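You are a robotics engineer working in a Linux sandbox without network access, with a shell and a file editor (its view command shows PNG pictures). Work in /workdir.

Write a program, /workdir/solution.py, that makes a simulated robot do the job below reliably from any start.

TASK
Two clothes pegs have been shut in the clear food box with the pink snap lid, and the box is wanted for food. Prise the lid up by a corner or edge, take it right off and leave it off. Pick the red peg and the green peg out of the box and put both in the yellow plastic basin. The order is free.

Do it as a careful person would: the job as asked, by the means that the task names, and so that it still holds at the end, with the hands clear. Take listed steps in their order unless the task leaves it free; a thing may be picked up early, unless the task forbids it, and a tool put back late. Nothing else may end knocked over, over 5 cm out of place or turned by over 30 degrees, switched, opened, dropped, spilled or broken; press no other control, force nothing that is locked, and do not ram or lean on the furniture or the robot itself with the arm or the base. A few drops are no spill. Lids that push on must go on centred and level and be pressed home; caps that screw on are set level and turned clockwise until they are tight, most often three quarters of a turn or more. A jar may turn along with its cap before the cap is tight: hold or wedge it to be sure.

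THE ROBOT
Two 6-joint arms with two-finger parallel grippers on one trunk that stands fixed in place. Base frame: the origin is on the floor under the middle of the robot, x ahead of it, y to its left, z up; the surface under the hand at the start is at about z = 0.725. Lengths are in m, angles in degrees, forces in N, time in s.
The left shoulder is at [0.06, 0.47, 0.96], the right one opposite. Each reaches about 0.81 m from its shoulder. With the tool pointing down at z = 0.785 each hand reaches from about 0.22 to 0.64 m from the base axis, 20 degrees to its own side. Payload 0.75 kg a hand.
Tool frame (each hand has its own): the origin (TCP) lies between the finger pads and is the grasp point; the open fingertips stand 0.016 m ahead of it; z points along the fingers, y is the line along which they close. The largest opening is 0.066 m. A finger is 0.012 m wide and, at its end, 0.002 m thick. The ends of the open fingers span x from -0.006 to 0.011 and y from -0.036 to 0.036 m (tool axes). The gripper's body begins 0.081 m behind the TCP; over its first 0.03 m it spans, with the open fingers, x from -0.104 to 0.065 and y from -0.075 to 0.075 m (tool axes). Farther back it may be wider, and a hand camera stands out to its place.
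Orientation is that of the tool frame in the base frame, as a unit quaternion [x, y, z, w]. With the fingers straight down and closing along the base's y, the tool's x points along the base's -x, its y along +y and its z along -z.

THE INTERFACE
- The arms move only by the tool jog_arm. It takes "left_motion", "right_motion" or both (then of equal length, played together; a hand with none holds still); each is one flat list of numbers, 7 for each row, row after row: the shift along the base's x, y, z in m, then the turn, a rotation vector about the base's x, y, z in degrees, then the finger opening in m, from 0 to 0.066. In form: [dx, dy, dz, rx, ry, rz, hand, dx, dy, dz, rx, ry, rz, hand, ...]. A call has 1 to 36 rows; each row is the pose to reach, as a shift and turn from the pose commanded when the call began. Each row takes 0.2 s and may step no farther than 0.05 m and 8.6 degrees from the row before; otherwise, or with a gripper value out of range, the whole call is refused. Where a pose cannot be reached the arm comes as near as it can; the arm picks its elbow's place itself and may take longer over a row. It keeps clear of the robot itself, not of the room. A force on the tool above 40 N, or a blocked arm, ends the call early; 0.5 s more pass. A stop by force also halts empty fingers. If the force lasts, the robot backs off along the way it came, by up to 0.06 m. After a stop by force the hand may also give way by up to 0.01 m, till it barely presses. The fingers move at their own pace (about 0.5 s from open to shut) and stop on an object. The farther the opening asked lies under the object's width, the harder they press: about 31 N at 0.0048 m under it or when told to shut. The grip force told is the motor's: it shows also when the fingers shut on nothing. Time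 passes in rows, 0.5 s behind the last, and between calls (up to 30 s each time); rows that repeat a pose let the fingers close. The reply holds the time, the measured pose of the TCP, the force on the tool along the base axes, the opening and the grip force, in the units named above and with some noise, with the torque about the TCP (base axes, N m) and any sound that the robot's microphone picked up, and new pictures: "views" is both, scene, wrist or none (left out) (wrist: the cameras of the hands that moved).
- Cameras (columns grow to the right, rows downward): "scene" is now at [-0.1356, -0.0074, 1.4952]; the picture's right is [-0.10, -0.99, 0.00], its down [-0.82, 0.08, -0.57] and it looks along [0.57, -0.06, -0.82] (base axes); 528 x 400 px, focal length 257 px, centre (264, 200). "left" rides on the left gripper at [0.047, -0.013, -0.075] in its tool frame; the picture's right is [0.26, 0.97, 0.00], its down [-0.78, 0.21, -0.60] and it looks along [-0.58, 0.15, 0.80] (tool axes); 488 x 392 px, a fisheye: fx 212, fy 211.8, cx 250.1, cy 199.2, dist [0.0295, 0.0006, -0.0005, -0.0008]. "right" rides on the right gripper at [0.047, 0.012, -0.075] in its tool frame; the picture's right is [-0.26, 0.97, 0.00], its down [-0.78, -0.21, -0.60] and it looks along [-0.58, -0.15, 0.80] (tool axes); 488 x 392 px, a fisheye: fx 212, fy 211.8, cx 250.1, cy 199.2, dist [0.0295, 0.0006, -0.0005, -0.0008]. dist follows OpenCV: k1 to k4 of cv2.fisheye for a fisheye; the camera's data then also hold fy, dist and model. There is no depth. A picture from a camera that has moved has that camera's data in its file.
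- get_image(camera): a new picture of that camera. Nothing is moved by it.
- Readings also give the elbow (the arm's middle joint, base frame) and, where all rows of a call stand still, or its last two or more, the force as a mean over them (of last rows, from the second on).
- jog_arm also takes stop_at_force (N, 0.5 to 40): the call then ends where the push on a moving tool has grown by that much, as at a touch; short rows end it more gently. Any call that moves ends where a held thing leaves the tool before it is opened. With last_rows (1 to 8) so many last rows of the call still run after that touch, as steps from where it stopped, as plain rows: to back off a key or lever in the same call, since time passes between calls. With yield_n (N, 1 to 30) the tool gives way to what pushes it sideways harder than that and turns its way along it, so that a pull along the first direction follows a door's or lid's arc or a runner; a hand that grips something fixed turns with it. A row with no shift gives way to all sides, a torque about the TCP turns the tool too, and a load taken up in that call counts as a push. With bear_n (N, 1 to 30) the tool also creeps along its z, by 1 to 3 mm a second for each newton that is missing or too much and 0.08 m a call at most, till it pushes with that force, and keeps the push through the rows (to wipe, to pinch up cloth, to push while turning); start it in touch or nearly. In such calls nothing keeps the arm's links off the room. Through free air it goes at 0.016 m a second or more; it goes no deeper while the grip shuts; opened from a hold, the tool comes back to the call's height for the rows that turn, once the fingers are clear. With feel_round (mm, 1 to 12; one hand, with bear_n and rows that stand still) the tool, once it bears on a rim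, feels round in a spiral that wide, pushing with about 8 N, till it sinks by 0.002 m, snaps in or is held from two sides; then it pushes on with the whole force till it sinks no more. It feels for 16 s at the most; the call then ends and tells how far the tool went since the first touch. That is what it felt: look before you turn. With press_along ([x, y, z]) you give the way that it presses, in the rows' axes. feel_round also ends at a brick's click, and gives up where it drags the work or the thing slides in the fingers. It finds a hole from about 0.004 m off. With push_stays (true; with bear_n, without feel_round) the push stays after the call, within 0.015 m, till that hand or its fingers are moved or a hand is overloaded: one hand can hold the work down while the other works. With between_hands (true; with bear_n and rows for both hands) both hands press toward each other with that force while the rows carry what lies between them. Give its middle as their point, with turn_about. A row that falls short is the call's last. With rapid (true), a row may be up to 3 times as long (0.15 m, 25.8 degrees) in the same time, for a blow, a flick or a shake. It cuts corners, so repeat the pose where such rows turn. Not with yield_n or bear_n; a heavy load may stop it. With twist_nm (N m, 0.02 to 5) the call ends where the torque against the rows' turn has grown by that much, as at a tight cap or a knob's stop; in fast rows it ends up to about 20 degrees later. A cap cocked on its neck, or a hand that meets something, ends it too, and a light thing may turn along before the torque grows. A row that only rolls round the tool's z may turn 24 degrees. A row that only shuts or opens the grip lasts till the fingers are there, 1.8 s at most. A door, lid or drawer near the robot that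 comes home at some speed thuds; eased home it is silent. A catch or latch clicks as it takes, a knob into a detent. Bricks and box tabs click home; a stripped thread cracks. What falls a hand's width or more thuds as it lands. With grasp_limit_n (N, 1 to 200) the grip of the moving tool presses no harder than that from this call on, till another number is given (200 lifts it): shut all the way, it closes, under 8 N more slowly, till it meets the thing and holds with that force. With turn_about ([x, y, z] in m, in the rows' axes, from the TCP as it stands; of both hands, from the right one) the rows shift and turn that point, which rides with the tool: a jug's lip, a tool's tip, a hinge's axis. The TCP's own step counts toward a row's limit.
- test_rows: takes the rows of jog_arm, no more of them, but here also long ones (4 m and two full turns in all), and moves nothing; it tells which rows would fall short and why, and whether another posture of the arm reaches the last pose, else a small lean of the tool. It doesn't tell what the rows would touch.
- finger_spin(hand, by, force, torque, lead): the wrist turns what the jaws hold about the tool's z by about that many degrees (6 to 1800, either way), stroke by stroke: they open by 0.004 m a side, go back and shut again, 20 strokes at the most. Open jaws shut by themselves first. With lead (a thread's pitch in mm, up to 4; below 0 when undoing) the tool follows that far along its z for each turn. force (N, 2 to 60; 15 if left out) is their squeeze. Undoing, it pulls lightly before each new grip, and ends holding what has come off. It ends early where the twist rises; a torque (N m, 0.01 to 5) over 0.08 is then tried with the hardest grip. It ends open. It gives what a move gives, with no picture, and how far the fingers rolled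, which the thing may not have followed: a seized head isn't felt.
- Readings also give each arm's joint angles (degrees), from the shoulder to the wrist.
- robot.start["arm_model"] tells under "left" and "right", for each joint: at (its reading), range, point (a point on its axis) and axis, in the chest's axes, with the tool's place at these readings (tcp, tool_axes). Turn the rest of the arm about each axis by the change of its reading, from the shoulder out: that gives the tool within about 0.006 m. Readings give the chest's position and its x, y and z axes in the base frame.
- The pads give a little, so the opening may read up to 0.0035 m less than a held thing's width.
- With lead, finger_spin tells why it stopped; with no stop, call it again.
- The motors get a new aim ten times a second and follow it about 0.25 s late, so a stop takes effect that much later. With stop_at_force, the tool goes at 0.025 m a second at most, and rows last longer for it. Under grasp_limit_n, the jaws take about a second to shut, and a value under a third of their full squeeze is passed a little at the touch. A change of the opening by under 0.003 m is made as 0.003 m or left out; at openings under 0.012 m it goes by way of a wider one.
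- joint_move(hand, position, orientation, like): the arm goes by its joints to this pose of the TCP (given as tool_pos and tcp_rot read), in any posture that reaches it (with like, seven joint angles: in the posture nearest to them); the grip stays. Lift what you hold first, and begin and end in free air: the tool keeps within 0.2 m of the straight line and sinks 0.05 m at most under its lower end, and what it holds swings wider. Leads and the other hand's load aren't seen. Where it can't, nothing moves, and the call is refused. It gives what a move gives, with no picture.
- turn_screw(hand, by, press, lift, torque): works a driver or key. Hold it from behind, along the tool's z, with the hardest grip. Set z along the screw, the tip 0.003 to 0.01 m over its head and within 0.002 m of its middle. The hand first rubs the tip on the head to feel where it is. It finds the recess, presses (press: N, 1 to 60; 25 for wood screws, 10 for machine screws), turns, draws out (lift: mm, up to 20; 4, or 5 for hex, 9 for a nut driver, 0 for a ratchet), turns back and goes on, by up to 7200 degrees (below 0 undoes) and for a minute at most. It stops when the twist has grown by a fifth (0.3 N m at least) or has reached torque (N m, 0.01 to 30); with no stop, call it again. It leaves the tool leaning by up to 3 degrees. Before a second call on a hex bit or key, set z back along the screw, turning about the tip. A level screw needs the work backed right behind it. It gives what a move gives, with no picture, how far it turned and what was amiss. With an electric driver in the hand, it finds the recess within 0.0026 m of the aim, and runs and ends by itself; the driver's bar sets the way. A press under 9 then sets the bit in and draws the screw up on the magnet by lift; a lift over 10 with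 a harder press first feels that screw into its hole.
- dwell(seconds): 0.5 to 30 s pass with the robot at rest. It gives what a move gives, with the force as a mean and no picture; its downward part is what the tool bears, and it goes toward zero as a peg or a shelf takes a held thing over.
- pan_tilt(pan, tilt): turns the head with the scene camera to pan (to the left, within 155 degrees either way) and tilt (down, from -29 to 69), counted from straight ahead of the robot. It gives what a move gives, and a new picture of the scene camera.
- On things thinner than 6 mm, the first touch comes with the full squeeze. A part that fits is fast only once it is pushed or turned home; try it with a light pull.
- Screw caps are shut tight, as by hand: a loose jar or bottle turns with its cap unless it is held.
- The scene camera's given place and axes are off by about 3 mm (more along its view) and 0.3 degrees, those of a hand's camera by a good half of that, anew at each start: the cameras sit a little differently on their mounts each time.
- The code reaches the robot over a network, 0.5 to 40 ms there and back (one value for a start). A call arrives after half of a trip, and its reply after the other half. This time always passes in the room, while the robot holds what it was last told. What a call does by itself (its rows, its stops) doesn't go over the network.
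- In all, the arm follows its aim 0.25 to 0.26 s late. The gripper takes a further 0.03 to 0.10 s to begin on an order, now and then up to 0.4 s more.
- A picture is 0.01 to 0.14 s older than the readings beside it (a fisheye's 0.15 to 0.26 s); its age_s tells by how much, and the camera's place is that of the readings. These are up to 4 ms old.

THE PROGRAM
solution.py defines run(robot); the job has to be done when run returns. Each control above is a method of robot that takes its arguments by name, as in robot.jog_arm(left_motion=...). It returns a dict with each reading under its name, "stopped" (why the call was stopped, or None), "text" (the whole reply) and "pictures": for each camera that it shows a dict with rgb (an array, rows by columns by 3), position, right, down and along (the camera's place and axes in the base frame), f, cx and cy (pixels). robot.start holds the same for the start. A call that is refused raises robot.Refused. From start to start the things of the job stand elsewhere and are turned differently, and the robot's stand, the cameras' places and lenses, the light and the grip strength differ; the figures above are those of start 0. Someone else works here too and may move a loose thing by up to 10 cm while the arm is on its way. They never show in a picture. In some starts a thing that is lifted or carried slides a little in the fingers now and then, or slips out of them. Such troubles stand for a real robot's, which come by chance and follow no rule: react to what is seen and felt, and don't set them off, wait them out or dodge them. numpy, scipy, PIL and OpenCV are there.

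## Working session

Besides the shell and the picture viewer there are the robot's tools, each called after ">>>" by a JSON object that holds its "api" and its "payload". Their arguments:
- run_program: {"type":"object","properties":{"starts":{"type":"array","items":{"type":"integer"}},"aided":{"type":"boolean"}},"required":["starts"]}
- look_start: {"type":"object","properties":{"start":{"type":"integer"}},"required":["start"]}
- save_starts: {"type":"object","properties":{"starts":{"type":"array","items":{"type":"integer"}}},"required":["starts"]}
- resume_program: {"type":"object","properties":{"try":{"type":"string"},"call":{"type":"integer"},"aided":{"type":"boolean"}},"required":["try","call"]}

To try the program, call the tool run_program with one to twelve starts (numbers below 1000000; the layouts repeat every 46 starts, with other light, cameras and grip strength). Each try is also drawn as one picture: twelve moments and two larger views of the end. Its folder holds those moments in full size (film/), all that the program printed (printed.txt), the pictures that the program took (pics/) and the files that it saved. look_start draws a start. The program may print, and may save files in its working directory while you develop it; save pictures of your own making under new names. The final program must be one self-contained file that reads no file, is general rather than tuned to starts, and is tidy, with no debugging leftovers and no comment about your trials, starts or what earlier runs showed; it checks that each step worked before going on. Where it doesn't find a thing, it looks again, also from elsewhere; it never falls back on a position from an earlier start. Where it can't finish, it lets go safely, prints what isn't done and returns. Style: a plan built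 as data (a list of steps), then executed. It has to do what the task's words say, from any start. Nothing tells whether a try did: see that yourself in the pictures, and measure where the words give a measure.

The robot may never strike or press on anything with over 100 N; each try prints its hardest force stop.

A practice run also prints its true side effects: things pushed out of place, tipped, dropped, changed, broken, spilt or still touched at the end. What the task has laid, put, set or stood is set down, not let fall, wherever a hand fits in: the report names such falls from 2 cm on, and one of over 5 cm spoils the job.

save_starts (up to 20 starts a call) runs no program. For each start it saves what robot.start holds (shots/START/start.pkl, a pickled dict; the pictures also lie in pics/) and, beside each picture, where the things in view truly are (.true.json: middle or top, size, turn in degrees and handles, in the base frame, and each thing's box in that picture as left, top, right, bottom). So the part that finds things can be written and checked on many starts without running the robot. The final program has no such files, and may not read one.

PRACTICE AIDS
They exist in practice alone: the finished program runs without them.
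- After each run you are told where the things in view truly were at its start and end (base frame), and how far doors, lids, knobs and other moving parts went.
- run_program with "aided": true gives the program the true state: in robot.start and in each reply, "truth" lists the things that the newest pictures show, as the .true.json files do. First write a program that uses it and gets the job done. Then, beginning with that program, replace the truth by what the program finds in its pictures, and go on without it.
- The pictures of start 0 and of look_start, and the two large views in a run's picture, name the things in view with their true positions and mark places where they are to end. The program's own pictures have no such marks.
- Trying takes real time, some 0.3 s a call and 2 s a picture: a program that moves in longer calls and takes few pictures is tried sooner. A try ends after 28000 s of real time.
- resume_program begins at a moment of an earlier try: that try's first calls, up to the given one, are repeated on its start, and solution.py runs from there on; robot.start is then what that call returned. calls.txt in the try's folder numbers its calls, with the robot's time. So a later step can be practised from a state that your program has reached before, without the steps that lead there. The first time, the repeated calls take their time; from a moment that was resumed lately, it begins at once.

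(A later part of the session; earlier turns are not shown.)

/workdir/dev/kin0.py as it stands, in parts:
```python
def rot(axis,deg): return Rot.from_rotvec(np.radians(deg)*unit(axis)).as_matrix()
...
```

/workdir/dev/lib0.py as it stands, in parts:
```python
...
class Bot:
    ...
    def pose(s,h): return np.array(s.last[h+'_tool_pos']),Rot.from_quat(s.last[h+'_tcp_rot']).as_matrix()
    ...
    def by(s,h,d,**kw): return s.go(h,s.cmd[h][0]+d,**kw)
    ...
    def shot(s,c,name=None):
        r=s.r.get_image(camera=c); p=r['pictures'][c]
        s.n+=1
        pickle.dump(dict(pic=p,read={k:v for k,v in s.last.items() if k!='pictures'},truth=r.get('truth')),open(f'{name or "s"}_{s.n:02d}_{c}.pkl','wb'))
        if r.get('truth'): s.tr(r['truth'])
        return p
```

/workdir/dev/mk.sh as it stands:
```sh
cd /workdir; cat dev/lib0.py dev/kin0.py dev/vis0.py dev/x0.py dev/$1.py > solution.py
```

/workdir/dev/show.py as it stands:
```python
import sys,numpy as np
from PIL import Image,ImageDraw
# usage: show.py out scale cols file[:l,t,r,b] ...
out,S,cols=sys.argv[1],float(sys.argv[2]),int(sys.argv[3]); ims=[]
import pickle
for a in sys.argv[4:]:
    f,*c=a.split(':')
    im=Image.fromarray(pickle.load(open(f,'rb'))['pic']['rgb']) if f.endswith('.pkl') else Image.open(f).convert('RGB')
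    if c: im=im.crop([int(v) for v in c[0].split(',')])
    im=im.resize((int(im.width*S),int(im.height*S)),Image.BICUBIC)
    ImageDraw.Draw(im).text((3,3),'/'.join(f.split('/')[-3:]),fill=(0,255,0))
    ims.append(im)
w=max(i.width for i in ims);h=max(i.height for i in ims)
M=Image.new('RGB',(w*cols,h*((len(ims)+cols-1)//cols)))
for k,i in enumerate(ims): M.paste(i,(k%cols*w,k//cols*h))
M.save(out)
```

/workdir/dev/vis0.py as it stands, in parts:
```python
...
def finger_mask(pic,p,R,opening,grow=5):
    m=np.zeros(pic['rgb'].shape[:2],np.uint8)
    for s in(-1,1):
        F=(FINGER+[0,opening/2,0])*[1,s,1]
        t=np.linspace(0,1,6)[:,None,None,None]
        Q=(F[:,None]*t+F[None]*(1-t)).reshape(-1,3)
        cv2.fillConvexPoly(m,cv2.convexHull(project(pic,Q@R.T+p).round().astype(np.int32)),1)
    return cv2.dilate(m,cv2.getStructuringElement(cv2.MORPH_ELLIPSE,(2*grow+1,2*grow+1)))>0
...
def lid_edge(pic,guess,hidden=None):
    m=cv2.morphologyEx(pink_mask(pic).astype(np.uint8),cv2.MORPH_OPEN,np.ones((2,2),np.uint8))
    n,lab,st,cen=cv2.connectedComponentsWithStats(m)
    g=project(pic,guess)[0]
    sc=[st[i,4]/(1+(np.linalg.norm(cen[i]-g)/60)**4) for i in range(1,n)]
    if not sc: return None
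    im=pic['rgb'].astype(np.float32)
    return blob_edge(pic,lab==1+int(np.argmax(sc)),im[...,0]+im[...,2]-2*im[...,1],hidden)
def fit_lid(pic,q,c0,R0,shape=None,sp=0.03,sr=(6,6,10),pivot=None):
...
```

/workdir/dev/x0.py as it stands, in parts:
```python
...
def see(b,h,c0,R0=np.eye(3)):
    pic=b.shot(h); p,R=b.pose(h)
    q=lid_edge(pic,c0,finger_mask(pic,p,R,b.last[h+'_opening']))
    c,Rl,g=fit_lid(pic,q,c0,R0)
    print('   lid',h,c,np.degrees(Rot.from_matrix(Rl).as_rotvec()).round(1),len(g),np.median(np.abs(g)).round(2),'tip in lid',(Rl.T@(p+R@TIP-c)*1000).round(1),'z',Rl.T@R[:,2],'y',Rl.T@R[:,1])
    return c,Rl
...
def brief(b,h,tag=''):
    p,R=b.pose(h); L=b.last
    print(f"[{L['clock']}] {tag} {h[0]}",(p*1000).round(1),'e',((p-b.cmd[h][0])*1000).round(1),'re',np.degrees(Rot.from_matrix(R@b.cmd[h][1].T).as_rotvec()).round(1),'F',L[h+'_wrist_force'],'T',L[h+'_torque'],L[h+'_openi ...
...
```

>>> {"api": "resume_program", "payload": {"try": "runs/010_start0", "call": 22, "aided": true}}

```text
start 0: the program ran to its end; ended at 33 s after 30 calls; force stops 0; side effects: food box was pushed out of place; food box is still touched; food box/cap is still touched; picture: runs/011_start0/film.png
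truly, at the start (base frame, m): food box middle [0.45, 0.02, 0.789], turned 90.0 degrees; plastic basin middle [0.364, -0.228, 0.751], turned -159.0 degrees; lid middle [0.45, 0.02, 0.816], turned 90.0 degrees; round chopping board middle [0.47, 0.02, 0.742], turned 90.0 degrees; clothes peg middle [0.651, 0.214, 0.73], turned 90.0 degrees; clothes peg jaw middle [0.651, 0.225, 0.73], turned to -0.0 degrees (shut 0.0, open 26.0)
truly, at the end (base frame, m): food box middle [0.461, 0.01, 0.8], turned 83.0 degrees; clothes peg middle [0.453, 0.007, 0.78], turned 83.0 degrees; plastic basin middle [0.364, -0.228, 0.751], turned -159.0 degrees; clothes peg middle [0.48, 0.023, 0.783], turned 83.0 degrees; clothes peg jaw middle [0.481, 0.034, 0.785], turned to -0.0 degrees (shut 0.0, open 26.0); lid middle [0.46, 0.005, 0.827], turned 83.0 degrees; clothes peg jaw middle [0.454, 0.017, 0.781], turned to -0.0 degrees (shut 0.0, open 26.0); round chopping board middle [0.47, 0.02, 0.742], turned 90.0 degrees; clothes peg middle [0.651, 0.214, 0.73], turned 90.0 degrees; clothes peg jaw middle [0.651, 0.225, 0.73], turned to -0.0 degrees (shut 0.0, open 26.0)
truly, parts that move: clothes peg jaw turns from 0 (shut) to 26 (open) degrees: -0 at the start, -0 to -0 on the way, -0 at the end; clothes peg jaw turns from 0 (shut) to 26 (open) degrees: -0 at the start, -0 to -0 on the way, -0 at the end; clothes peg jaw turns from 0 (shut) to 26 (open) degrees: -0 at the start, -0 to -0 on the way, -0 at the end; clothes peg jaw turns from 0 (shut) to 26 (open) degrees: -0 at the start, -0 to -0 on the way, -0 at the end; clothes peg jaw turns from 0 (shut) to 26 (open) degrees: -0 at the start, -0 to -0 on the way, -0 at the end; clothes peg jaw turns from 0 (shut) to 26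 (open) degrees: -0 at the start, -0 to -0 on the way, -0 at the end; clothes peg jaw turns from 0 (shut) to 26 (open) degrees: -0 at the start, -0 to -0 on the way, -0 at the end; clothes peg jaw turns from 0 (shut) to 26 (open) degrees: -0 at the start, -0 to -0 on the way, -0 at the end
 lid [0.462, 0.004, 0.829] 84.0 12 [0.806, 0.851]
   lid left [0.473  0.0059 0.8258] [12.9 -2.7 -4.7] 441 0.18 tip in lid [ -5.3  77.7 -33.9] z [ 0.2959 -0.9318 -0.2102] y [-0.9415 -0.3217  0.1005]
       food box [0.462, 0.01, 0.801] 84.0 12 [0.757, 0.845]
       lid [0.461, 0.004, 0.828] 84.0 12 [0.806, 0.85]
[29.2] roll l [471.8 106.4 809.9] e [ 37.9  37.7 -14.3] re [1.3 1.7 6.3] F [15.9, 24.5, -4.4] T [0.11, -0.02, -0.13] 0.0125 0.1  
       food box [0.462, 0.01, 0.8] 83.0 10 [0.757, 0.843]
       lid [0.461, 0.005, 0.827] 83.0 10 [0.807, 0.848]
   lid left [0.4728 0.0076 0.8237] [11.5 -3.5 -5. ] 465 0.17 tip in lid [ -5.   78.1 -32.5] z [ 0.3525 -0.9079 -0.2268] y [-0.9339 -0.3569 -0.0225]
[30.2] roll l [472.2 107.  810.3] e [ 38.2  38.3 -14.6] re [1.5 1.8 6.4] F [16.7, 23.6, -4.6] T [0.29, 0.02, -0.08] 0.0125 0.1  
       food box [0.462, 0.01, 0.8] 83.0 10 [0.757, 0.842]
       lid [0.461, 0.006, 0.827] 83.0 10 [0.807, 0.847]
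   lid left [0.4719 0.0086 0.8217] [11.  -3.5 -5.7] 476 0.17 tip in lid [ -4.2  78.7 -29.2] z [ 0.4116 -0.8856 -0.215 ] y [-0.9096 -0.3845 -0.1575]
[31.2] roll l [473.4 106.6 813.2] e [ 39.5  37.9 -12.5] re [1.  7.7 6.3] F [14.1, 25.5, -2.4] T [0.42, 0.08, -0.02] 0.0125 0.0  
       food box [0.462, 0.01, 0.8] 83.0 10 [0.758, 0.842]
       lid [0.461, 0.006, 0.827] 83.0 10 [0.807, 0.846]
   lid left [0.4726 0.0083 0.8226] [10.8 -3.  -6. ] 474 0.16 tip in lid [ -3.8  79.1 -26.8] z [ 0.4288 -0.8806 -0.2015] y [-0.8981 -0.3913 -0.2008]
[32.0] roll l [473.2 106.5 813.2] e [ 39.4  37.8 -13.2] re [ 0.5 15.5  6.3] F [10.3, 27.6, -3.2] T [-0.19, 0.04, 0.01] 0.0125 0.2  
       food box [0.462, 0.01, 0.8] 83.0 10 [0.758, 0.842]
       lid [0.461, 0.005, 0.827] 83.0 10 [0.807, 0.847]
   lid left [0.4722 0.0083 0.8225] [11.  -2.9 -6.1] 474 0.17 tip in lid [ -3.8  79.  -27. ] z [ 0.4316 -0.8801 -0.1979] y [-0.8963 -0.3937 -0.2039]
[32.9] roll l [472.6 106.1 812.8] e [ 39.1  37.4 -14.3] re [ 0.3 23.4  6.2] F [7.3, 29.0, -2.8] T [-0.4, -0.06, -0.08] 0.0122 0.1  
       food box [0.462, 0.01, 0.8] 83.0 10 [0.757, 0.842]
       lid [0.46, 0.005, 0.827] 83.0 10 [0.807, 0.847]
   lid left [0.472  0.0081 0.8226] [11.1 -2.9 -6. ] 473 0.16 tip in lid [ -4.1  78.6 -27.6] z [ 0.4266 -0.8826 -0.1975] y [-0.8983 -0.388  -0.206 ]
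       food box [0.462, 0.01, 0.8] 83.0 10 [0.758, 0.842]
       lid [0.46, 0.005, 0.827] 83.0 10 [0.807, 0.847]
       food box [0.461, 0.01, 0.8] 83.0 10 [0.758, 0.842]
       lid [0.46, 0.005, 0.827] 83.0 10 [0.807, 0.847]
```

```bash
cd /workdir; grep -v 'food box' runs/011_start0/printed.txt | cut -c1-200 | head -44; python3 dev/show.py dev/m0.png 1 3 runs/011_start0/s_0{2,5,6,7,9}*.pkl runs/011_start0/s_12*.pkl
```

```text
       lid [0.45, 0.018, 0.816] 90.0 0 [0.811, 0.821]
   lid left [0.4615 0.0207 0.8133] [ 0.5 -1.8  1.5] 497 0.21 tip in lid [  0.8  78.4 -19.6] z [ 0.1159 -0.9174 -0.3807] y [-0.9918 -0.1275  0.0052]
[18.6]  l [456.1 114.7 793.8] e [ -2.1   1.4 -16.1] re [0.8 1.8 0.3] F [3.1, -1.1, -9.9] T [-0.37, 0.08, -0.13] 0.0137 0.1  
[20.0] fix l [458.4 114.  806.2] e [ -1.9   2.1 -19.8] re [1.1 2.2 0.4] F [3.9, 0.5, -11.2] T [-0.43, 0.04, -0.12] 0.0137 0.1  
[20.7] fix l [459.7 113.8 810. ] e [ -0.4   2.6 -19.7] re [1.1 2.2 0.4] F [5.2, 0.4, -12.4] T [-0.36, 0.01, -0.13] 0.0137 0.1  
[21.4] fix l [459.7 113.4 811.1] e [  1.1   2.7 -18.5] re [1.  2.1 0.4] F [12.9, -2.2, -12.2] T [-0.22, 0.0, -0.29] 0.0137 0.1  
       lid [0.453, 0.016, 0.819] 89.0 2 [0.811, 0.828]
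   lid left [0.4645 0.0181 0.8172] [ 2.7 -1.4  0.5] 418 0.2 tip in lid [ -1.9  78.8 -12.6] z [ 0.1277 -0.9219 -0.3659] y [-0.9879 -0.151   0.0357]
[22.4] push l [459.8 112.7 810.4] e [  1.2   8.  -19.2] re [1.4 2.  0.7] F [-1.8, 8.3, -6.4] T [-0.24, -0.02, -0.39] 0.0134 0.2  
[22.4] push r [447.9 -76.7 803.4] e [ 3.3 -4.1 -1. ] re [-0.1  0.  -0.5] F [-6.7, -10.8, 7.8] T [0.31, 0.02, 0.36] 0.0 24.6  
       lid [0.452, 0.015, 0.82] 90.0 3 [0.81, 0.829]
   lid left [0.464  0.0173 0.8169] [ 3.4 -1.7  1.7] 464 0.21 tip in lid [  0.6  78.7 -14.1] z [ 0.111  -0.9253 -0.3627] y [-0.9901 -0.1346  0.0403]
[23.4] push l [462.8 110.9 811.7] e [  4.3  12.2 -18.4] re [1.4 1.9 1.2] F [-3.9, 13.4, -3.2] T [-0.28, -0.03, -0.48] 0.0134 0.1  
[23.4] push r [449.1 -78.2 802.6] e [ 6.  -7.6 -2.5] re [-0.4 -0.  -0.8] F [-5.3, -12.4, 7.1] T [0.41, 0.0, 0.41] 0.0 24.2  
[24.3] push l [465.3 108.9 812.6] e [  8.9  16.2 -17.1] re [1.5 1.8 1.9] F [-4.6, 16.1, -2.5] T [-0.32, -0.02, -0.46] 0.0132 0.2  
[24.3] push r [450.7 -79.9 801.7] e [ 10.  -11.3  -4.6] re [-0.7  0.1 -1.3] F [-4.0, -14.9, 4.8] T [0.48, 0.03, 0.33] 0.0 24.0  
[25.2] push l [466.4 107.5 813. ] e [ 14.   20.8 -15.6] re [1.4 1.8 2.6] F [-3.4, 21.0, -0.2] T [-0.35, 0.01, -0.5] 0.0132 0.1  
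[25.2] push r [451.8 -81.2 800.9] e [ 14.6 -14.6  -7.2] re [-0.9  0.2 -2.2] F [4.8, -13.1, 1.5] T [0.48, 0.03, 0.49] 0.0 23.5  
       lid [0.458, 0.009, 0.826] 90.0 9 [0.808, 0.844]
   lid left [0.4696 0.011  0.8236] [ 9.7 -1.7  1. ] 465 0.18 tip in lid [  0.7  77.2 -26.9] z [ 0.1554 -0.9529 -0.2604] y [-0.9824 -0.1767  0.0604]
[26.2] push l [468.8 105.3 813.4] e [ 21.   24.6 -13.9] re [1.3 1.5 3.6] F [3.2, 22.4, -1.7] T [-0.4, 0.04, -0.47] 0.013 0.0  
[26.2] push r [451.5 -83.8 799.2] e [ 18.5 -19.2 -11.3] re [-1.1  0.6 -3. ] F [9.5, -13.6, -0.8] T [0.59, 0.07, 0.57] 0.0 23.9  
[27.1] push l [470.6 103.8 814.3] e [ 29.2  29.1 -11.4] re [0.9 1.3 4.6] F [13.0, 20.6, -3.6] T [-0.42, 0.0, -0.47] 0.0127 0.0  
[27.1] push r [449.9 -85.4 798.6] e [ 21.  -22.8 -15.4] re [-1.4  0.8 -3.2] F [12.4, -10.9, -6.0] T [0.61, -0.01, 0.38] 0.0 24.5  
[28.1] push l [471.5 105.1 812.8] e [ 37.7  36.4 -10.6] re [0.9 1.3 5.8] F [15.9, 25.5, -2.9] T [-0.39, -0.01, -0.42] 0.0125 0.0  
[28.1] push r [447.6 -84.  799.5] e [ 21.6 -23.4 -18.5] re [-1.7  1.1 -3.4] F [13.7, -11.0, -8.7] T [0.6, 0.04, 0.35] 0.0 24.1  
       lid [0.462, 0.004, 0.829] 84.0 12 [0.806, 0.851]
   lid left [0.4732 0.0058 0.8255] [13.1 -2.6 -4.7] 440 0.18 tip in lid [ -5.4  77.8 -33.9] z [ 0.2967 -0.9326 -0.2055] y [-0.9417 -0.3215  0.0993]
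       lid [0.462, 0.004, 0.829] 84.0 12 [0.806, 0.851]
   lid left [0.473  0.0059 0.8258] [12.9 -2.7 -4.7] 441 0.18 tip in lid [ -5.3  77.7 -33.9] z [ 0.2959 -0.9318 -0.2102] y [-0.9415 -0.3217  0.1005]
       lid [0.461, 0.004, 0.828] 84.0 12 [0.806, 0.85]
[29.2] roll l [471.8 106.4 809.9] e [ 37.9  37.7 -14.3] re [1.3 1.7 6.3] F [15.9, 24.5, -4.4] T [0.11, -0.02, -0.13] 0.0125 0.1  
       lid [0.461, 0.005, 0.827] 83.0 10 [0.807, 0.848]
   lid left [0.4728 0.0076 0.8237] [11.5 -3.5 -5. ] 465 0.17 tip in lid [ -5.   78.1 -32.5] z [ 0.3525 -0.9079 -0.2268] y [-0.9339 -0.3569 -0.0225]
[30.2] roll l [472.2 107.  810.3] e [ 38.2  38.3 -14.6] re [1.5 1.8 6.4] F [16.7, 23.6, -4.6] T [0.29, 0.02, -0.08] 0.0125 0.1  
       lid [0.461, 0.006, 0.827] 83.0 10 [0.807, 0.847]
   lid left [0.4719 0.0086 0.8217] [11.  -3.5 -5.7] 476 0.17 tip in lid [ -4.2  78.7 -29.2] z [ 0.4116 -0.8856 -0.215 ] y [-0.9096 -0.3845 -0.1575]
[31.2] roll l [473.4 106.6 813.2] e [ 39.5  37.9 -12.5] re [1.  7.7 6.3] F [14.1, 25.5, -2.4] T [0.42, 0.08, -0.02] 0.0125 0.0  
       lid [0.461, 0.006, 0.827] 83.0 10 [0.807, 0.846]
   lid left [0.4726 0.0083 0.8226] [10.8 -3.  -6. ] 474 0.16 tip in lid [ -3.8  79.1 -26.8] z [ 0.4288 -0.8806 -0.2015] y [-0.8981 -0.3913 -0.2008]
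[32.0] roll l [473.2 106.5 813.2] e [ 39.4  37.8 -13.2] re [ 0.5 15.5  6.3] F [10.3, 27.6, -3.2] T [-0.19, 0.04, 0.01] 0.0125 0.2  
       lid [0.461, 0.005, 0.827] 83.0 10 [0.807, 0.847]
   lid left [0.4722 0.0083 0.8225] [11.  -2.9 -6.1] 474 0.17 tip in lid [ -3.8  79.  -27. ] z [ 0.4316 -0.8801 -0.1979] y [-0.8963 -0.3937 -0.2039]
[32.9] roll l [472.6 106.1 812.8] e [ 39.1  37.4 -14.3] re [ 0.3 23.4  6.2] F [7.3, 29.0, -2.8] T [-0.4, -0.06, -0.08] 0.0122 0.1  
```

View /workdir/dev/m0.png

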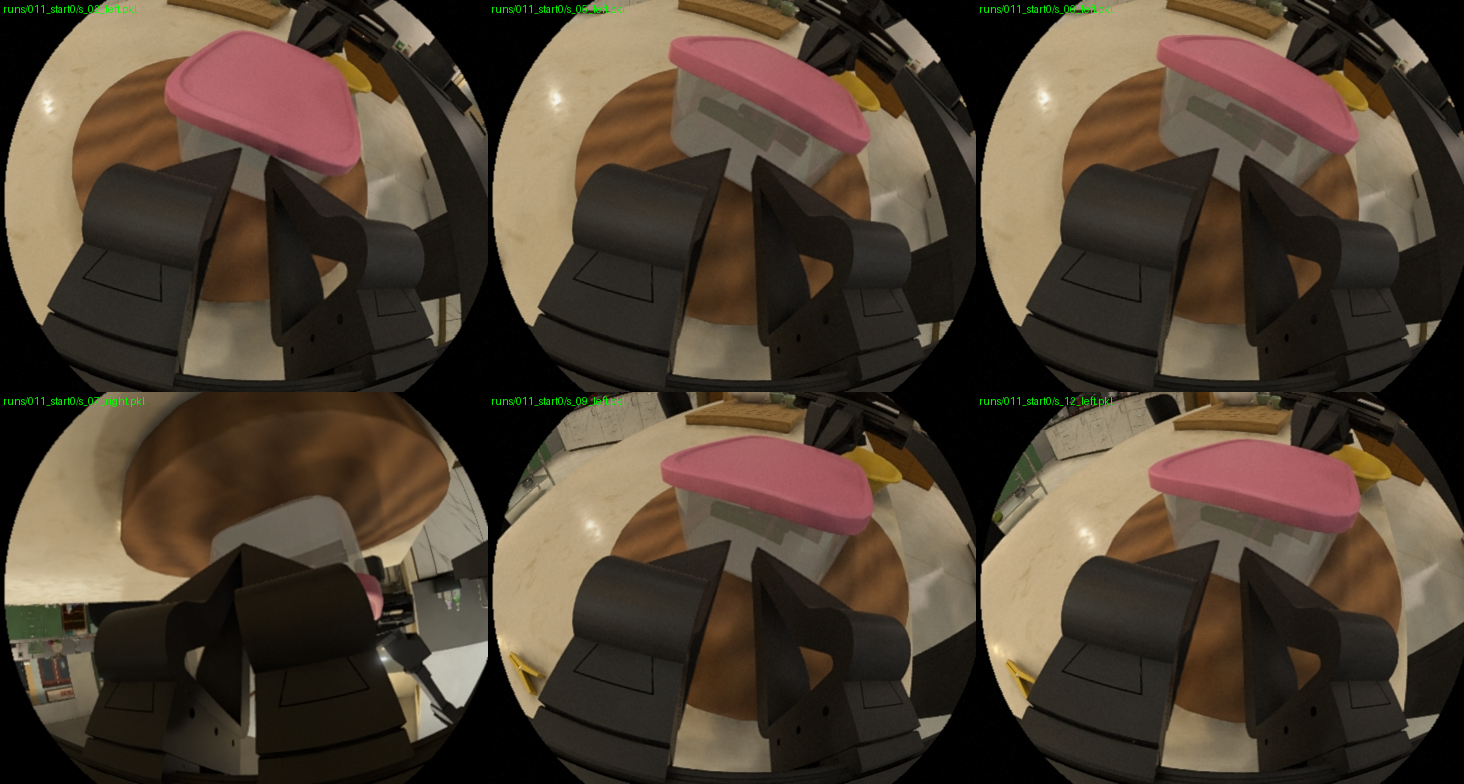

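```bash
cd /workdir; cat runs/011_start0/calls.txt | tail -32 | tr '\n' ';'; cat > dev/e7.py <<'E'
def run(robot):
    b=Bot(robot); b.grip={'left':0.014,'right':0.0}
    cl,Rl=see(b,'left',np.array([0.473,0.0059,0.8258]),rot([1,0,0],12))
    b.last=robot.dwell(seconds=6); brief(b,'left'); cl,Rl=see(b,'left',cl,Rl)
    b.by('left',[0,0,-0.035],step=0.012); cl,Rl=see(b,'left',cl,Rl)
    for t in(0.5,1,3):
        b.last=robot.dwell(seconds=t); brief(b,'left'); cl,Rl=see(b,'left',cl,Rl)
    b.by('left',[0,0,0.04],step=0.012); cl,Rl=see(b,'left',cl,Rl)
    for t in(0.5,1,3):
        b.last=robot.dwell(seconds=t); brief(b,'left'); cl,Rl=see(b,'left',cl,Rl)
    b.by('right',[0,0,0.03],step=0.012); cl,Rl=see(b,'left',cl,Rl)
    for t in(0.5,1,3):
        b.last=robot.dwell(seconds=t); brief(b,'right'); cl,Rl=see(b,'left',cl,Rl)
    b.shot('right')
E
dev/mk.sh e7
```

```text
21 17.4 s get_image;22 17.4 s get_image;23 17.4 s get_image;24 18.6 s jog_arm;25 20.0 s jog_arm;26 20.7 s jog_arm;27 21.4 s jog_arm;28 21.4 s get_image;29 22.4 s jog_arm;30 22.4 s get_image;31 23.4 s jog_arm;32 24.3 s jog_arm;33 25.2 s jog_arm;34 25.2 s get_image;35 26.2 s jog_arm;36 27.1 s jog_arm;37 28.1 s jog_arm;38 28.1 s get_image;39 28.2 s get_image;40 28.3 s get_image;41 29.2 s jog_arm;42 29.2 s get_image;43 30.2 s jog_arm;44 30.2 s get_image;45 31.2 s jog_arm;46 31.3 s get_image;47 32.0 s jog_arm;48 32.1 s get_image;49 32.9 s jog_arm;50 32.9 s get_image;51 33.0 s get_image;52 33.0 s get_image;
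```

>>> {"api": "resume_program", "payload": {"try": "runs/011_start0", "call": 40, "aided": true}}

```text
start 0: the program ran to its end; ended at 59 s after 28 calls; force stops 1, the hardest at 40 N; side effects: food box/cap is still touched; picture: runs/012_start0/film.png
truly, at the start (base frame, m): food box middle [0.45, 0.02, 0.789], turned 90.0 degrees; plastic basin middle [0.364, -0.228, 0.751], turned -159.0 degrees; lid middle [0.45, 0.02, 0.816], turned 90.0 degrees; round chopping board middle [0.47, 0.02, 0.742], turned 90.0 degrees; clothes peg middle [0.651, 0.214, 0.73], turned 90.0 degrees; clothes peg jaw middle [0.651, 0.225, 0.73], turned to -0.0 degrees (shut 0.0, open 26.0)
truly, at the end (base frame, m): food box middle [0.454, 0.008, 0.794], turned 87.0 degrees; clothes peg middle [0.443, 0.0, 0.776], turned 87.0 degrees; plastic basin middle [0.364, -0.228, 0.751], turned -159.0 degrees; clothes peg middle [0.469, 0.018, 0.773], turned 87.0 degrees; clothes peg jaw middle [0.469, 0.029, 0.773], turned to -0.0 degrees (shut 0.0, open 26.0); lid middle [0.456, 0.009, 0.822], turned 87.0 degrees; clothes peg jaw middle [0.443, 0.011, 0.776], turned to -0.0 degrees (shut 0.0, open 26.0); round chopping board middle [0.47, 0.02, 0.742], turned 90.0 degrees
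truly, parts that move: clothes peg jaw turns from 0 (shut) to 26 (open) degrees: -0 at the start, -0 to -0 on the way, -0 at the end; clothes peg jaw turns from 0 (shut) to 26 (open) degrees: -0 at the start, -0 to -0 on the way, -0 at the end; clothes peg jaw turns from 0 (shut) to 26 (open) degrees: -0 at the start, -0 to -0 on the way, -0 at the end; clothes peg jaw turns from 0 (shut) to 26 (open) degrees: -0 at the start, -0 to -0 on the way, -0 at the end; clothes peg jaw turns from 0 (shut) to 26 (open) degrees: -0 at the start, -0 to -0 on the way, -0 at the end; clothes peg jaw turns from 0 (shut) to 26 (open) degrees: -0 at the start, -0 to -0 on the way, -0 at the end; clothes peg jaw turns from 0 (shut) to 26 (open) degrees: -0 at the start, -0 to -0 on the way, -0 at the end; clothes peg jaw turns from 0 (shut) to 26 (open) degrees: -0 at the start, -0 to -0 on the way, -0 at the end
9  80.7 -13.5] z [ 0.2385 -0.8725 -0.4265] y [-0.9599 -0.2784  0.0329]
[47.3]  l [463.2 108.  805.2] e [  0.    2.6 -13.4] re [0.7 1.  0.1] F [8.8, -4.8, -11.2] T [-0.19, -0.03, -0.05] 0.0137 0.0  
       food box [0.456, 0.009, 0.789] 87.0 0 [0.76, 0.818]
       lid [0.456, 0.009, 0.817] 87.0 0 [0.811, 0.822]
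   lid left [0.4671 0.0112 0.8139] [ 1.  -1.6 -2. ] 418 0.19 tip in lid [ -3.1  80.8 -13.5] z [ 0.2396 -0.8726 -0.4256] y [-0.9596 -0.2795  0.0327]
[50.9]  l [462.8 107.8 806. ] e [ -0.4   2.4 -12.6] re [0.7 1.  0.1] F [8.3, -3.1, -11.1] T [-0.18, 0.03, 0.03] 0.0137 0.0  
       food box [0.456, 0.009, 0.789] 87.0 1 [0.76, 0.819]
       lid [0.456, 0.009, 0.817] 87.0 1 [0.811, 0.823]
   lid left [0.4674 0.0113 0.8141] [ 1.3 -1.6 -2.1] 417 0.2 tip in lid [ -4.   80.5 -13.2] z [ 0.2411 -0.8741 -0.4217] y [-0.959  -0.2812  0.0346]
[52.1]  r [442.  -84.1 817.6] e [ -5.5  -0.2 -12.1] re [-0.7  1.1  0.2] F [7.6, 3.8, -9.5] T [0.32, 0.15, 0.22] 0.0 24.8  
       food box [0.454, 0.008, 0.793] 87.0 4 [0.759, 0.827]
       lid [0.456, 0.009, 0.821] 87.0 4 [0.809, 0.832]
   lid left [0.4673 0.0113 0.8171] [-1.3  1.2 -2.4] 432 0.21 tip in lid [ -3.7  81.  -12.4] z [ 0.2653 -0.8529 -0.4497] y [-0.9581 -0.2853 -0.0242]
[53.3]  r [442.  -84.1 817.9] e [ -5.5  -0.2 -11.8] re [-0.8  1.1  0.4] F [6.5, 4.2, -9.8] T [0.33, 0.14, 0.23] 0.0 24.2  
       food box [0.454, 0.008, 0.793] 87.0 4 [0.759, 0.828]
       lid [0.456, 0.009, 0.821] 87.0 4 [0.809, 0.832]
   lid left [0.4672 0.0113 0.8177] [-1.7  1.6 -2.4] 432 0.2 tip in lid [ -3.5  81.1 -12.3] z [ 0.2687 -0.8495 -0.4541] y [-0.9578 -0.2856 -0.0326]
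[54.9]  r [442.2 -83.7 818.6] e [ -5.3   0.2 -11.1] re [-0.8  0.9  0.3] F [6.3, 4.0, -8.8] T [0.29, 0.16, 0.19] 0.0 24.2  
       food box [0.454, 0.008, 0.793] 87.0 4 [0.758, 0.828]
       lid [0.456, 0.009, 0.821] 87.0 4 [0.809, 0.833]
   lid left [0.4671 0.0112 0.8181] [-1.8  1.9 -2.4] 436 0.2 tip in lid [ -3.5  81.2 -12.4] z [ 0.2706 -0.8488 -0.4542] y [-0.9578 -0.2851 -0.0379]
[58.5]  r [442.4 -84.  819.3] e [ -5.1  -0.1 -10.4] re [-0.8  0.9  0.4] F [5.7, 2.3, -8.7] T [0.23, 0.13, 0.16] 0.0 23.8  
       food box [0.454, 0.008, 0.794] 87.0 5 [0.758, 0.83]
       lid [0.456, 0.009, 0.822] 87.0 5 [0.809, 0.834]
   lid left [0.4671 0.0111 0.8188] [-1.9  2.7 -2.3] 438 0.2 tip in lid [ -3.   81.2 -12.3] z [ 0.2764 -0.8478 -0.4526] y [-0.9575 -0.2831 -0.0543]
       food box [0.454, 0.008, 0.794] 87.0 5 [0.758, 0.83]
       lid [0.456, 0.009, 0.822] 87.0 5 [0.809, 0.834]
```

```bash
cd /workdir; grep -v 'food box' runs/012_start0/printed.txt | cut -c1-125 
```

```text
       lid [0.461, 0.004, 0.828] 84.0 12 [0.806, 0.85]
   lid left [0.4732 0.0062 0.8256] [12.6 -2.8 -4.8] 445 0.18 tip in lid [ -5.7  77.8 -33.5] z [ 0.296  -0.9305 -0.2156] y [-0
[34.9]  l [469.4 104.8 811.6] e [-2.  -0.5 -1. ] re [0.1 0.1 0. ] F [10.6, 28.0, -0.6] T [-0.4, 0.01, -0.38] 0.0125 0.0  
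       lid [0.459, 0.004, 0.828] 84.0 11 [0.807, 0.848]
   lid left [0.4709 0.0063 0.8247] [11.6 -2.6 -4.6] 448 0.18 tip in lid [ -4.9  77.9 -32.2] z [ 0.2925 -0.9274 -0.233 ] y [-0
[36.7]  l [463.2 105.4 778.6] e [0. 0. 0.] re [0. 0. 0.] F [1.5, -1.7, -0.1] T [0.26, 0.09, -0.02] 0.0134 0.0 STOP stopped in
       lid [0.457, 0.009, 0.816] 85.0 0 [0.811, 0.821]
   lid left [0.4677 0.0107 0.8128] [ 0.7 -1.6 -3.5] 527 0.17 tip in lid [ -6.4  78.3 -38.2] z [ 0.2685 -0.8687 -0.4162] y [-0
[37.8]  l [463.2 105.6 778.5] e [ 0.   0.2 -0.1] re [0. 0. 0.] F [0.3, 0.2, -1.4] T [-0.29, 0.01, -0.07] 0.0137 0.0  
       lid [0.457, 0.009, 0.816] 85.0 0 [0.811, 0.821]
   lid left [0.4677 0.0106 0.8129] [ 0.7 -1.6 -3.3] 528 0.18 tip in lid [ -6.2  78.6 -38.4] z [ 0.2658 -0.8696 -0.4162] y [-0
[39.5]  l [463.2 105.7 778.5] e [ 0.   0.3 -0.1] re [0. 0. 0.] F [0.7, 0.3, -1.2] T [-0.32, 0.0, -0.05] 0.0137 0.1  
       lid [0.457, 0.009, 0.816] 85.0 0 [0.811, 0.821]
   lid left [0.4678 0.0106 0.8129] [ 0.7 -1.6 -3.3] 528 0.18 tip in lid [ -6.2  78.7 -38.4] z [ 0.2656 -0.8696 -0.4163] y [-0
[43.1]  l [463.3 105.9 778.4] e [ 0.1  0.5 -0.2] re [0.1 0.  0. ] F [0.4, 0.0, -0.8] T [-0.24, 0.02, -0.01] 0.0137 0.0  
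       lid [0.457, 0.009, 0.816] 85.0 0 [0.811, 0.821]
   lid left [0.4677 0.0108 0.8129] [ 0.7 -1.6 -3.3] 529 0.17 tip in lid [ -6.1  78.8 -38.5] z [ 0.2659 -0.8684 -0.4186] y [-0
[44.5]  l [463.6 107.6 804.3] e [  0.4   2.2 -14.3] re [0.7 1.1 0.2] F [12.0, -4.4, -13.1] T [-0.36, 0.02, -0.08] 0.0134 0.1 
       lid [0.456, 0.009, 0.816] 87.0 0 [0.811, 0.822]
   lid left [0.4687 0.0108 0.815 ] [ 0.6 -1.6 -3. ] 435 0.18 tip in lid [ -5.7  80.8 -14.9] z [ 0.2554 -0.8652 -0.4314] y [-0
[45.6]  l [463.4 107.9 805. ] e [  0.2   2.5 -13.6] re [0.7 1.  0.1] F [10.8, -4.5, -12.8] T [-0.22, -0.01, -0.03] 0.0137 0.2
       lid [0.456, 0.009, 0.817] 87.0 0 [0.811, 0.822]
   lid left [0.4671 0.0113 0.8138] [ 1.  -1.6 -2. ] 418 0.21 tip in lid [ -2.9  80.7 -13.5] z [ 0.2385 -0.8725 -0.4265] y [-0
[47.3]  l [463.2 108.  805.2] e [  0.    2.6 -13.4] re [0.7 1.  0.1] F [8.8, -4.8, -11.2] T [-0.19, -0.03, -0.05] 0.0137 0.0 
       lid [0.456, 0.009, 0.817] 87.0 0 [0.811, 0.822]
   lid left [0.4671 0.0112 0.8139] [ 1.  -1.6 -2. ] 418 0.19 tip in lid [ -3.1  80.8 -13.5] z [ 0.2396 -0.8726 -0.4256] y [-0
[50.9]  l [462.8 107.8 806. ] e [ -0.4   2.4 -12.6] re [0.7 1.  0.1] F [8.3, -3.1, -11.1] T [-0.18, 0.03, 0.03] 0.0137 0.0  
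       lid [0.456, 0.009, 0.817] 87.0 1 [0.811, 0.823]
   lid left [0.4674 0.0113 0.8141] [ 1.3 -1.6 -2.1] 417 0.2 tip in lid [ -4.   80.5 -13.2] z [ 0.2411 -0.8741 -0.4217] y [-0.
[52.1]  r [442.  -84.1 817.6] e [ -5.5  -0.2 -12.1] re [-0.7  1.1  0.2] F [7.6, 3.8, -9.5] T [0.32, 0.15, 0.22] 0.0 24.8  
       lid [0.456, 0.009, 0.821] 87.0 4 [0.809, 0.832]
   lid left [0.4673 0.0113 0.8171] [-1.3  1.2 -2.4] 432 0.21 tip in lid [ -3.7  81.  -12.4] z [ 0.2653 -0.8529 -0.4497] y [-0
[53.3]  r [442.  -84.1 817.9] e [ -5.5  -0.2 -11.8] re [-0.8  1.1  0.4] F [6.5, 4.2, -9.8] T [0.33, 0.14, 0.23] 0.0 24.2  
       lid [0.456, 0.009, 0.821] 87.0 4 [0.809, 0.832]
   lid left [0.4672 0.0113 0.8177] [-1.7  1.6 -2.4] 432 0.2 tip in lid [ -3.5  81.1 -12.3] z [ 0.2687 -0.8495 -0.4541] y [-0.
[54.9]  r [442.2 -83.7 818.6] e [ -5.3   0.2 -11.1] re [-0.8  0.9  0.3] F [6.3, 4.0, -8.8] T [0.29, 0.16, 0.19] 0.0 24.2  
       lid [0.456, 0.009, 0.821] 87.0 4 [0.809, 0.833]
   lid left [0.4671 0.0112 0.8181] [-1.8  1.9 -2.4] 436 0.2 tip in lid [ -3.5  81.2 -12.4] z [ 0.2706 -0.8488 -0.4542] y [-0.
[58.5]  r [442.4 -84.  819.3] e [ -5.1  -0.1 -10.4] re [-0.8  0.9  0.4] F [5.7, 2.3, -8.7] T [0.23, 0.13, 0.16] 0.0 23.8  
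       lid [0.456, 0.009, 0.822] 87.0 5 [0.809, 0.834]
   lid left [0.4671 0.0111 0.8188] [-1.9  2.7 -2.3] 438 0.2 tip in lid [ -3.   81.2 -12.3] z [ 0.2764 -0.8478 -0.4526] y [-0.
       lid [0.456, 0.009, 0.822] 87.0 5 [0.809, 0.834]
```

```bash
cd /workdir; cat >> dev/x0.py <<'E'
def see(b,h,c0,R0=np.eye(3),tip=np.array([0.0086,0,0.016])):
    r=b.r.get_image(camera=h); pic=r['pictures'][h]; p,R=b.pose(h); b.n+=1
    pickle.dump(dict(pic=pic,read={k:v for k,v in b.last.items() if k!='pictures'},truth=r.get('truth')),open(f's_{b.n:02d}_{h}.pkl','wb'))
    q=lid_edge(pic,c0,finger_mask(pic,p,R,b.last[h+'_opening']))
    c,Rl,g=fit_lid(pic,q,c0,R0)
    T={t['name']:t for t in r.get('truth') or []}
    tt=' '.join(f"{k[-3:]} {T[k]['centre']} {T[k]['yaw']} {T[k]['tilt']}" for k in('lid','food box') if k in T)
    print('     lid',(c*1000).round(0),np.degrees(Rot.from_matrix(Rl).as_rotvec()).round(1),np.median(np.abs(g)).round(2),'tip',(Rl.T@(p+R@tip-c)*1000).round(1),'y',(Rl.T@R[:,1]).round(2),tt)
    return c,Rl
E
cat > dev/e7.py <<'E'
def run(robot):
    b=Bot(robot); b.grip={'left':0.014,'right':0.0}
    cl,Rl=see(b,'left',np.array([0.473,0.0059,0.8258]),rot([1,0,0],12))
    b.by('left',[0,0,-0.022],step=0.025); cl,Rl=see(b,'left',cl,Rl)
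    for t in(0.5,1,3):
        b.last=robot.dwell(seconds=t); brief(b,'left'); cl,Rl=see(b,'left',cl,Rl)
    b.by('left',[0,0,0.04],step=0.025); cl,Rl=see(b,'left',cl,Rl)
    for t in(0.5,1,3):
        b.last=robot.dwell(seconds=t); brief(b,'left'); cl,Rl=see(b,'left',cl,Rl)
    b.by('right',[0,0,0.04],step=0.025); cl,Rl=see(b,'left',cl,Rl)
    for t in(0.5,1,3):
        b.last=robot.dwell(seconds=t); brief(b,'right'); cl,Rl=see(b,'left',cl,Rl)
    b.shot('right')
E
dev/mk.sh e7
```

```text
(no output)
```

>>> {"api": "resume_program", "payload": {"try": "runs/011_start0", "call": 40, "aided": true}}

```text
start 0: the program ran to its end; ended at 50 s after 26 calls; force stops 0; side effects: food box was pushed out of place; food box is still touched; food box/cap is still touched; picture: runs/013_start0/film.png
truly, at the start (base frame, m): food box middle [0.45, 0.02, 0.789], turned 90.0 degrees; plastic basin middle [0.364, -0.228, 0.751], turned -159.0 degrees; lid middle [0.45, 0.02, 0.816], turned 90.0 degrees; round chopping board middle [0.47, 0.02, 0.742], turned 90.0 degrees; clothes peg middle [0.651, 0.214, 0.73], turned 90.0 degrees; clothes peg jaw middle [0.651, 0.225, 0.73], turned to -0.0 degrees (shut 0.0, open 26.0)
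truly, at the end (base frame, m): food box middle [0.453, 0.004, 0.812], turned 86.0 degrees; clothes peg middle [0.443, -0.004, 0.794], turned 86.0 degrees; plastic basin middle [0.364, -0.228, 0.751], turned -159.0 degrees; clothes peg middle [0.469, 0.014, 0.792], turned 86.0 degrees; clothes peg jaw middle [0.47, 0.025, 0.792], turned to -0.0 degrees (shut 0.0, open 26.0); lid middle [0.453, 0.006, 0.84], turned 86.0 degrees; clothes peg jaw middle [0.444, 0.007, 0.793], turned to -0.0 degrees (shut 0.0, open 26.0); round chopping board middle [0.47, 0.02, 0.742], turned 90.0 degrees; clothes peg middle [0.651, 0.214, 0.73], turned 90.0 degrees
truly, parts that move: clothes peg jaw turns from 0 (shut) to 26 (open) degrees: -0 at the start, -0 to -0 on the way, -0 at the end; clothes peg jaw turns from 0 (shut) to 26 (open) degrees: -0 at the start, -0 to -0 on the way, -0 at the end; clothes peg jaw turns from 0 (shut) to 26 (open) degrees: -0 at the start, -0 to -0 on the way, -0 at the end; clothes peg jaw turns from 0 (shut) to 26 (open) degrees: -0 at the start, -0 to -0 on the way, -0 at the end; clothes peg jaw turns from 0 (shut) to 26 (open) degrees: -0 at the start, -0 to -0 on the way, -0 at the end; clothes peg jaw turns from 0 (shut) to 26 (open) degrees: -0 at the start, -0 to -0 on the way, -0 at the end; clothes peg jaw turns from 0 (shut) to 26 (open) degrees: -0 at the start, -0 to -0 on the way, -0 at the end; clothes peg jaw turns from 0 (shut) to 26 (open) degrees: -0 at the start, -0 to -0 on the way, -0 at the end
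[ -3.1  76.9 -23.1] y [-0.95 -0.32  0.03] lid [0.458, 0.009, 0.818] 84.0 1 box [0.458, 0.009, 0.79] 84.0 1
[36.6]  l [465.9 105.3 813. ] e [ -5.3  -0.1 -17.6] re [ 1.1  1.2 -0.3] F [17.6, 24.3, -12.0] T [-0.47, 0.0, -0.3] 0.0125 0.0  
     lid [469.   9. 827.] [ 3.9 -2.7 -2.7] 0.18 tip [ -3.   77.2 -18.1] y [-0.95 -0.29  0.07] lid [0.457, 0.006, 0.824] 85.0 7 box [0.457, 0.01, 0.797] 85.0 7
[37.7]  l [466.3 105.  816.3] e [ -4.9  -0.4 -14.3] re [ 0.9  1.  -0.3] F [16.0, 22.7, -11.4] T [-0.31, -0.03, -0.17] 0.0125 0.0  
     lid [468.   8. 823.] [ 8.6 -2.1 -3.4] 0.16 tip [ -2.1  78.  -17.3] y [-0.95 -0.3   0.08] lid [0.456, 0.006, 0.825] 85.0 8 box [0.457, 0.009, 0.798] 85.0 8
[39.3]  l [465.8 104.7 816.5] e [ -5.4  -0.7 -14.1] re [ 0.9  0.9 -0.4] F [14.9, 24.2, -11.7] T [-0.22, 0.0, -0.16] 0.0125 0.0  
     lid [467.   7. 823.] [ 8.8 -1.9 -3.4] 0.16 tip [ -2.2  78.  -17.3] y [-0.95 -0.3   0.07] lid [0.456, 0.005, 0.825] 85.0 8 box [0.456, 0.009, 0.798] 85.0 8
[43.0]  l [464.9 103.7 817. ] e [ -6.3  -1.7 -13.6] re [ 0.9  0.9 -0.4] F [13.4, 23.0, -8.7] T [-0.2, -0.03, -0.13] 0.0125 0.0  
     lid [467.   6. 823.] [ 9.7 -2.  -3.2] 0.16 tip [ -2.5  77.7 -18.6] y [-0.95 -0.29  0.08] lid [0.455, 0.005, 0.826] 85.0 9 box [0.456, 0.009, 0.799] 85.0 9
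[44.0]  r [441.8 -85.1 828.7] e [ -5.5  -1.4 -11.1] re [-0.8  0.7  0.2] F [7.5, -15.8, -5.6] T [0.46, 0.2, 0.44] 0.0 24.5  
     lid [464.   7. 832.] [ 2.5 -0.9 -3.8] 0.18 tip [ -1.7  77.3 -17.6] y [-0.95 -0.3   0.03] lid [0.454, 0.006, 0.838] 85.0 2 box [0.453, 0.005, 0.811] 85.0 2
[45.1]  r [442.  -85.  830.7] e [-5.3 -1.3 -9.1] re [-0.8  0.5  0.5] F [5.8, -18.1, -6.0] T [0.42, 0.2, 0.37] 0.0 23.7  
     lid [464.   8. 837.] [-1.9 -1.3 -3.5] 0.2 tip [ -2.3  77.4 -16.7] y [-0.95 -0.3   0.01] lid [0.453, 0.006, 0.839] 85.0 2 box [0.453, 0.005, 0.812] 85.0 2
[46.7]  r [442.2 -84.9 831.4] e [-5.1 -1.2 -8.4] re [-0.7  0.4  0.4] F [6.0, -18.2, -6.3] T [0.42, 0.16, 0.36] 0.0 24.2  
     lid [464.   8. 837.] [-2.1 -1.2 -3.3] 0.22 tip [ -2.5  77.3 -16.6] y [-0.96 -0.29  0.01] lid [0.453, 0.006, 0.839] 86.0 3 box [0.453, 0.005, 0.812] 86.0 3
[50.3]  r [442.7 -85.  832.6] e [-4.6 -1.3 -7.2] re [-0.7  0.3  0.3] F [5.2, -17.9, -4.7] T [0.4, 0.15, 0.35] 0.0 24.4  
     lid [464.   8. 837.] [-2.8 -1.  -2.8] 0.2 tip [ -2.6  77.6 -16.2] y [-0.96 -0.28  0.  ] lid [0.453, 0.006, 0.84] 86.0 3 box [0.453, 0.004, 0.812] 86.0 3
       food box [0.453, 0.004, 0.812] 86.0 3 [0.779, 0.846]
       lid [0.453, 0.006, 0.84] 86.0 3 [0.83, 0.85]
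```

```bash
cd /workdir; cat runs/013_start0/printed.txt | cut -c1-170 | head -16
```

```text
     lid [473.   6. 826.] [12.6 -2.8 -4.8] 0.19 tip [ -5.   77.1 -29.3] y [-0.94 -0.32  0.1 ] lid [0.461, 0.004, 0.828] 84.0 12 box [0.462, 0.01, 0.801] 84.0 12
[29.1]  l [469.4 107.3 795.6] e [-1.8  1.9  5. ] re [ 0.5 -0.4  0.1] F [-1.0, 32.2, 7.1] T [0.46, -0.02, 0.04] 0.0125 0.1  
     lid [470.   9. 815.] [ 9.2 -2.5 -5. ] 0.22 tip [ -4.1  76.8 -31. ] y [-0.94 -0.33  0.07] lid [0.459, 0.009, 0.82] 84.0 3 box [0.46, 0.01, 0.792] 84.0 3
[30.3]  l [468.7 107.1 793.5] e [-2.5  1.7  2.9] re [ 0.7 -0.2  0. ] F [-0.7, 32.7, 7.6] T [0.34, 0.01, -0.02] 0.0125 0.0  
     lid [470.  11. 816.] [ 3.3 -2.4 -4.5] 0.17 tip [ -4.1  77.4 -25.7] y [-0.94 -0.33  0.04] lid [0.459, 0.009, 0.819] 84.0 3 box [0.46, 0.01, 0.792] 84.0 3
[31.9]  l [468.5 106.8 793.3] e [-2.7  1.4  2.7] re [ 0.6 -0.2 -0.1] F [0.6, 32.8, 5.2] T [0.2, 0.02, -0.07] 0.0125 0.2  
     lid [470.  11. 815.] [ 2.8 -2.1 -4.4] 0.17 tip [ -3.8  77.4 -24.7] y [-0.94 -0.33  0.03] lid [0.459, 0.009, 0.819] 84.0 2 box [0.459, 0.01, 0.791] 84.0 2
[35.5]  l [468.  106.  792.9] e [-3.2  0.6  2.3] re [ 0.6 -0.2 -0.1] F [1.0, 31.5, 5.3] T [0.16, 0.01, -0.12] 0.0125 0.0  
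     lid [469.  11. 814.] [ 2.1 -1.8 -4.3] 0.18 tip [ -3.1  76.9 -23.1] y [-0.95 -0.32  0.03] lid [0.458, 0.009, 0.818] 84.0 1 box [0.458, 0.009, 0.79] 84.0 1
[36.6]  l [465.9 105.3 813. ] e [ -5.3  -0.1 -17.6] re [ 1.1  1.2 -0.3] F [17.6, 24.3, -12.0] T [-0.47, 0.0, -0.3] 0.0125 0.0  
     lid [469.   9. 827.] [ 3.9 -2.7 -2.7] 0.18 tip [ -3.   77.2 -18.1] y [-0.95 -0.29  0.07] lid [0.457, 0.006, 0.824] 85.0 7 box [0.457, 0.01, 0.797] 85.0 7
[37.7]  l [466.3 105.  816.3] e [ -4.9  -0.4 -14.3] re [ 0.9  1.  -0.3] F [16.0, 22.7, -11.4] T [-0.31, -0.03, -0.17] 0.0125 0.0  
     lid [468.   8. 823.] [ 8.6 -2.1 -3.4] 0.16 tip [ -2.1  78.  -17.3] y [-0.95 -0.3   0.08] lid [0.456, 0.006, 0.825] 85.0 8 box [0.457, 0.009, 0.798] 85.0 8
[39.3]  l [465.8 104.7 816.5] e [ -5.4  -0.7 -14.1] re [ 0.9  0.9 -0.4] F [14.9, 24.2, -11.7] T [-0.22, 0.0, -0.16] 0.0125 0.0  
     lid [467.   7. 823.] [ 8.8 -1.9 -3.4] 0.16 tip [ -2.2  78.  -17.3] y [-0.95 -0.3   0.07] lid [0.456, 0.005, 0.825] 85.0 8 box [0.456, 0.009, 0.798] 85.0 8
[43.0]  l [464.9 103.7 817. ] e [ -6.3  -1.7 -13.6] re [ 0.9  0.9 -0.4] F [13.4, 23.0, -8.7] T [-0.2, -0.03, -0.13] 0.0125 0.0  
```

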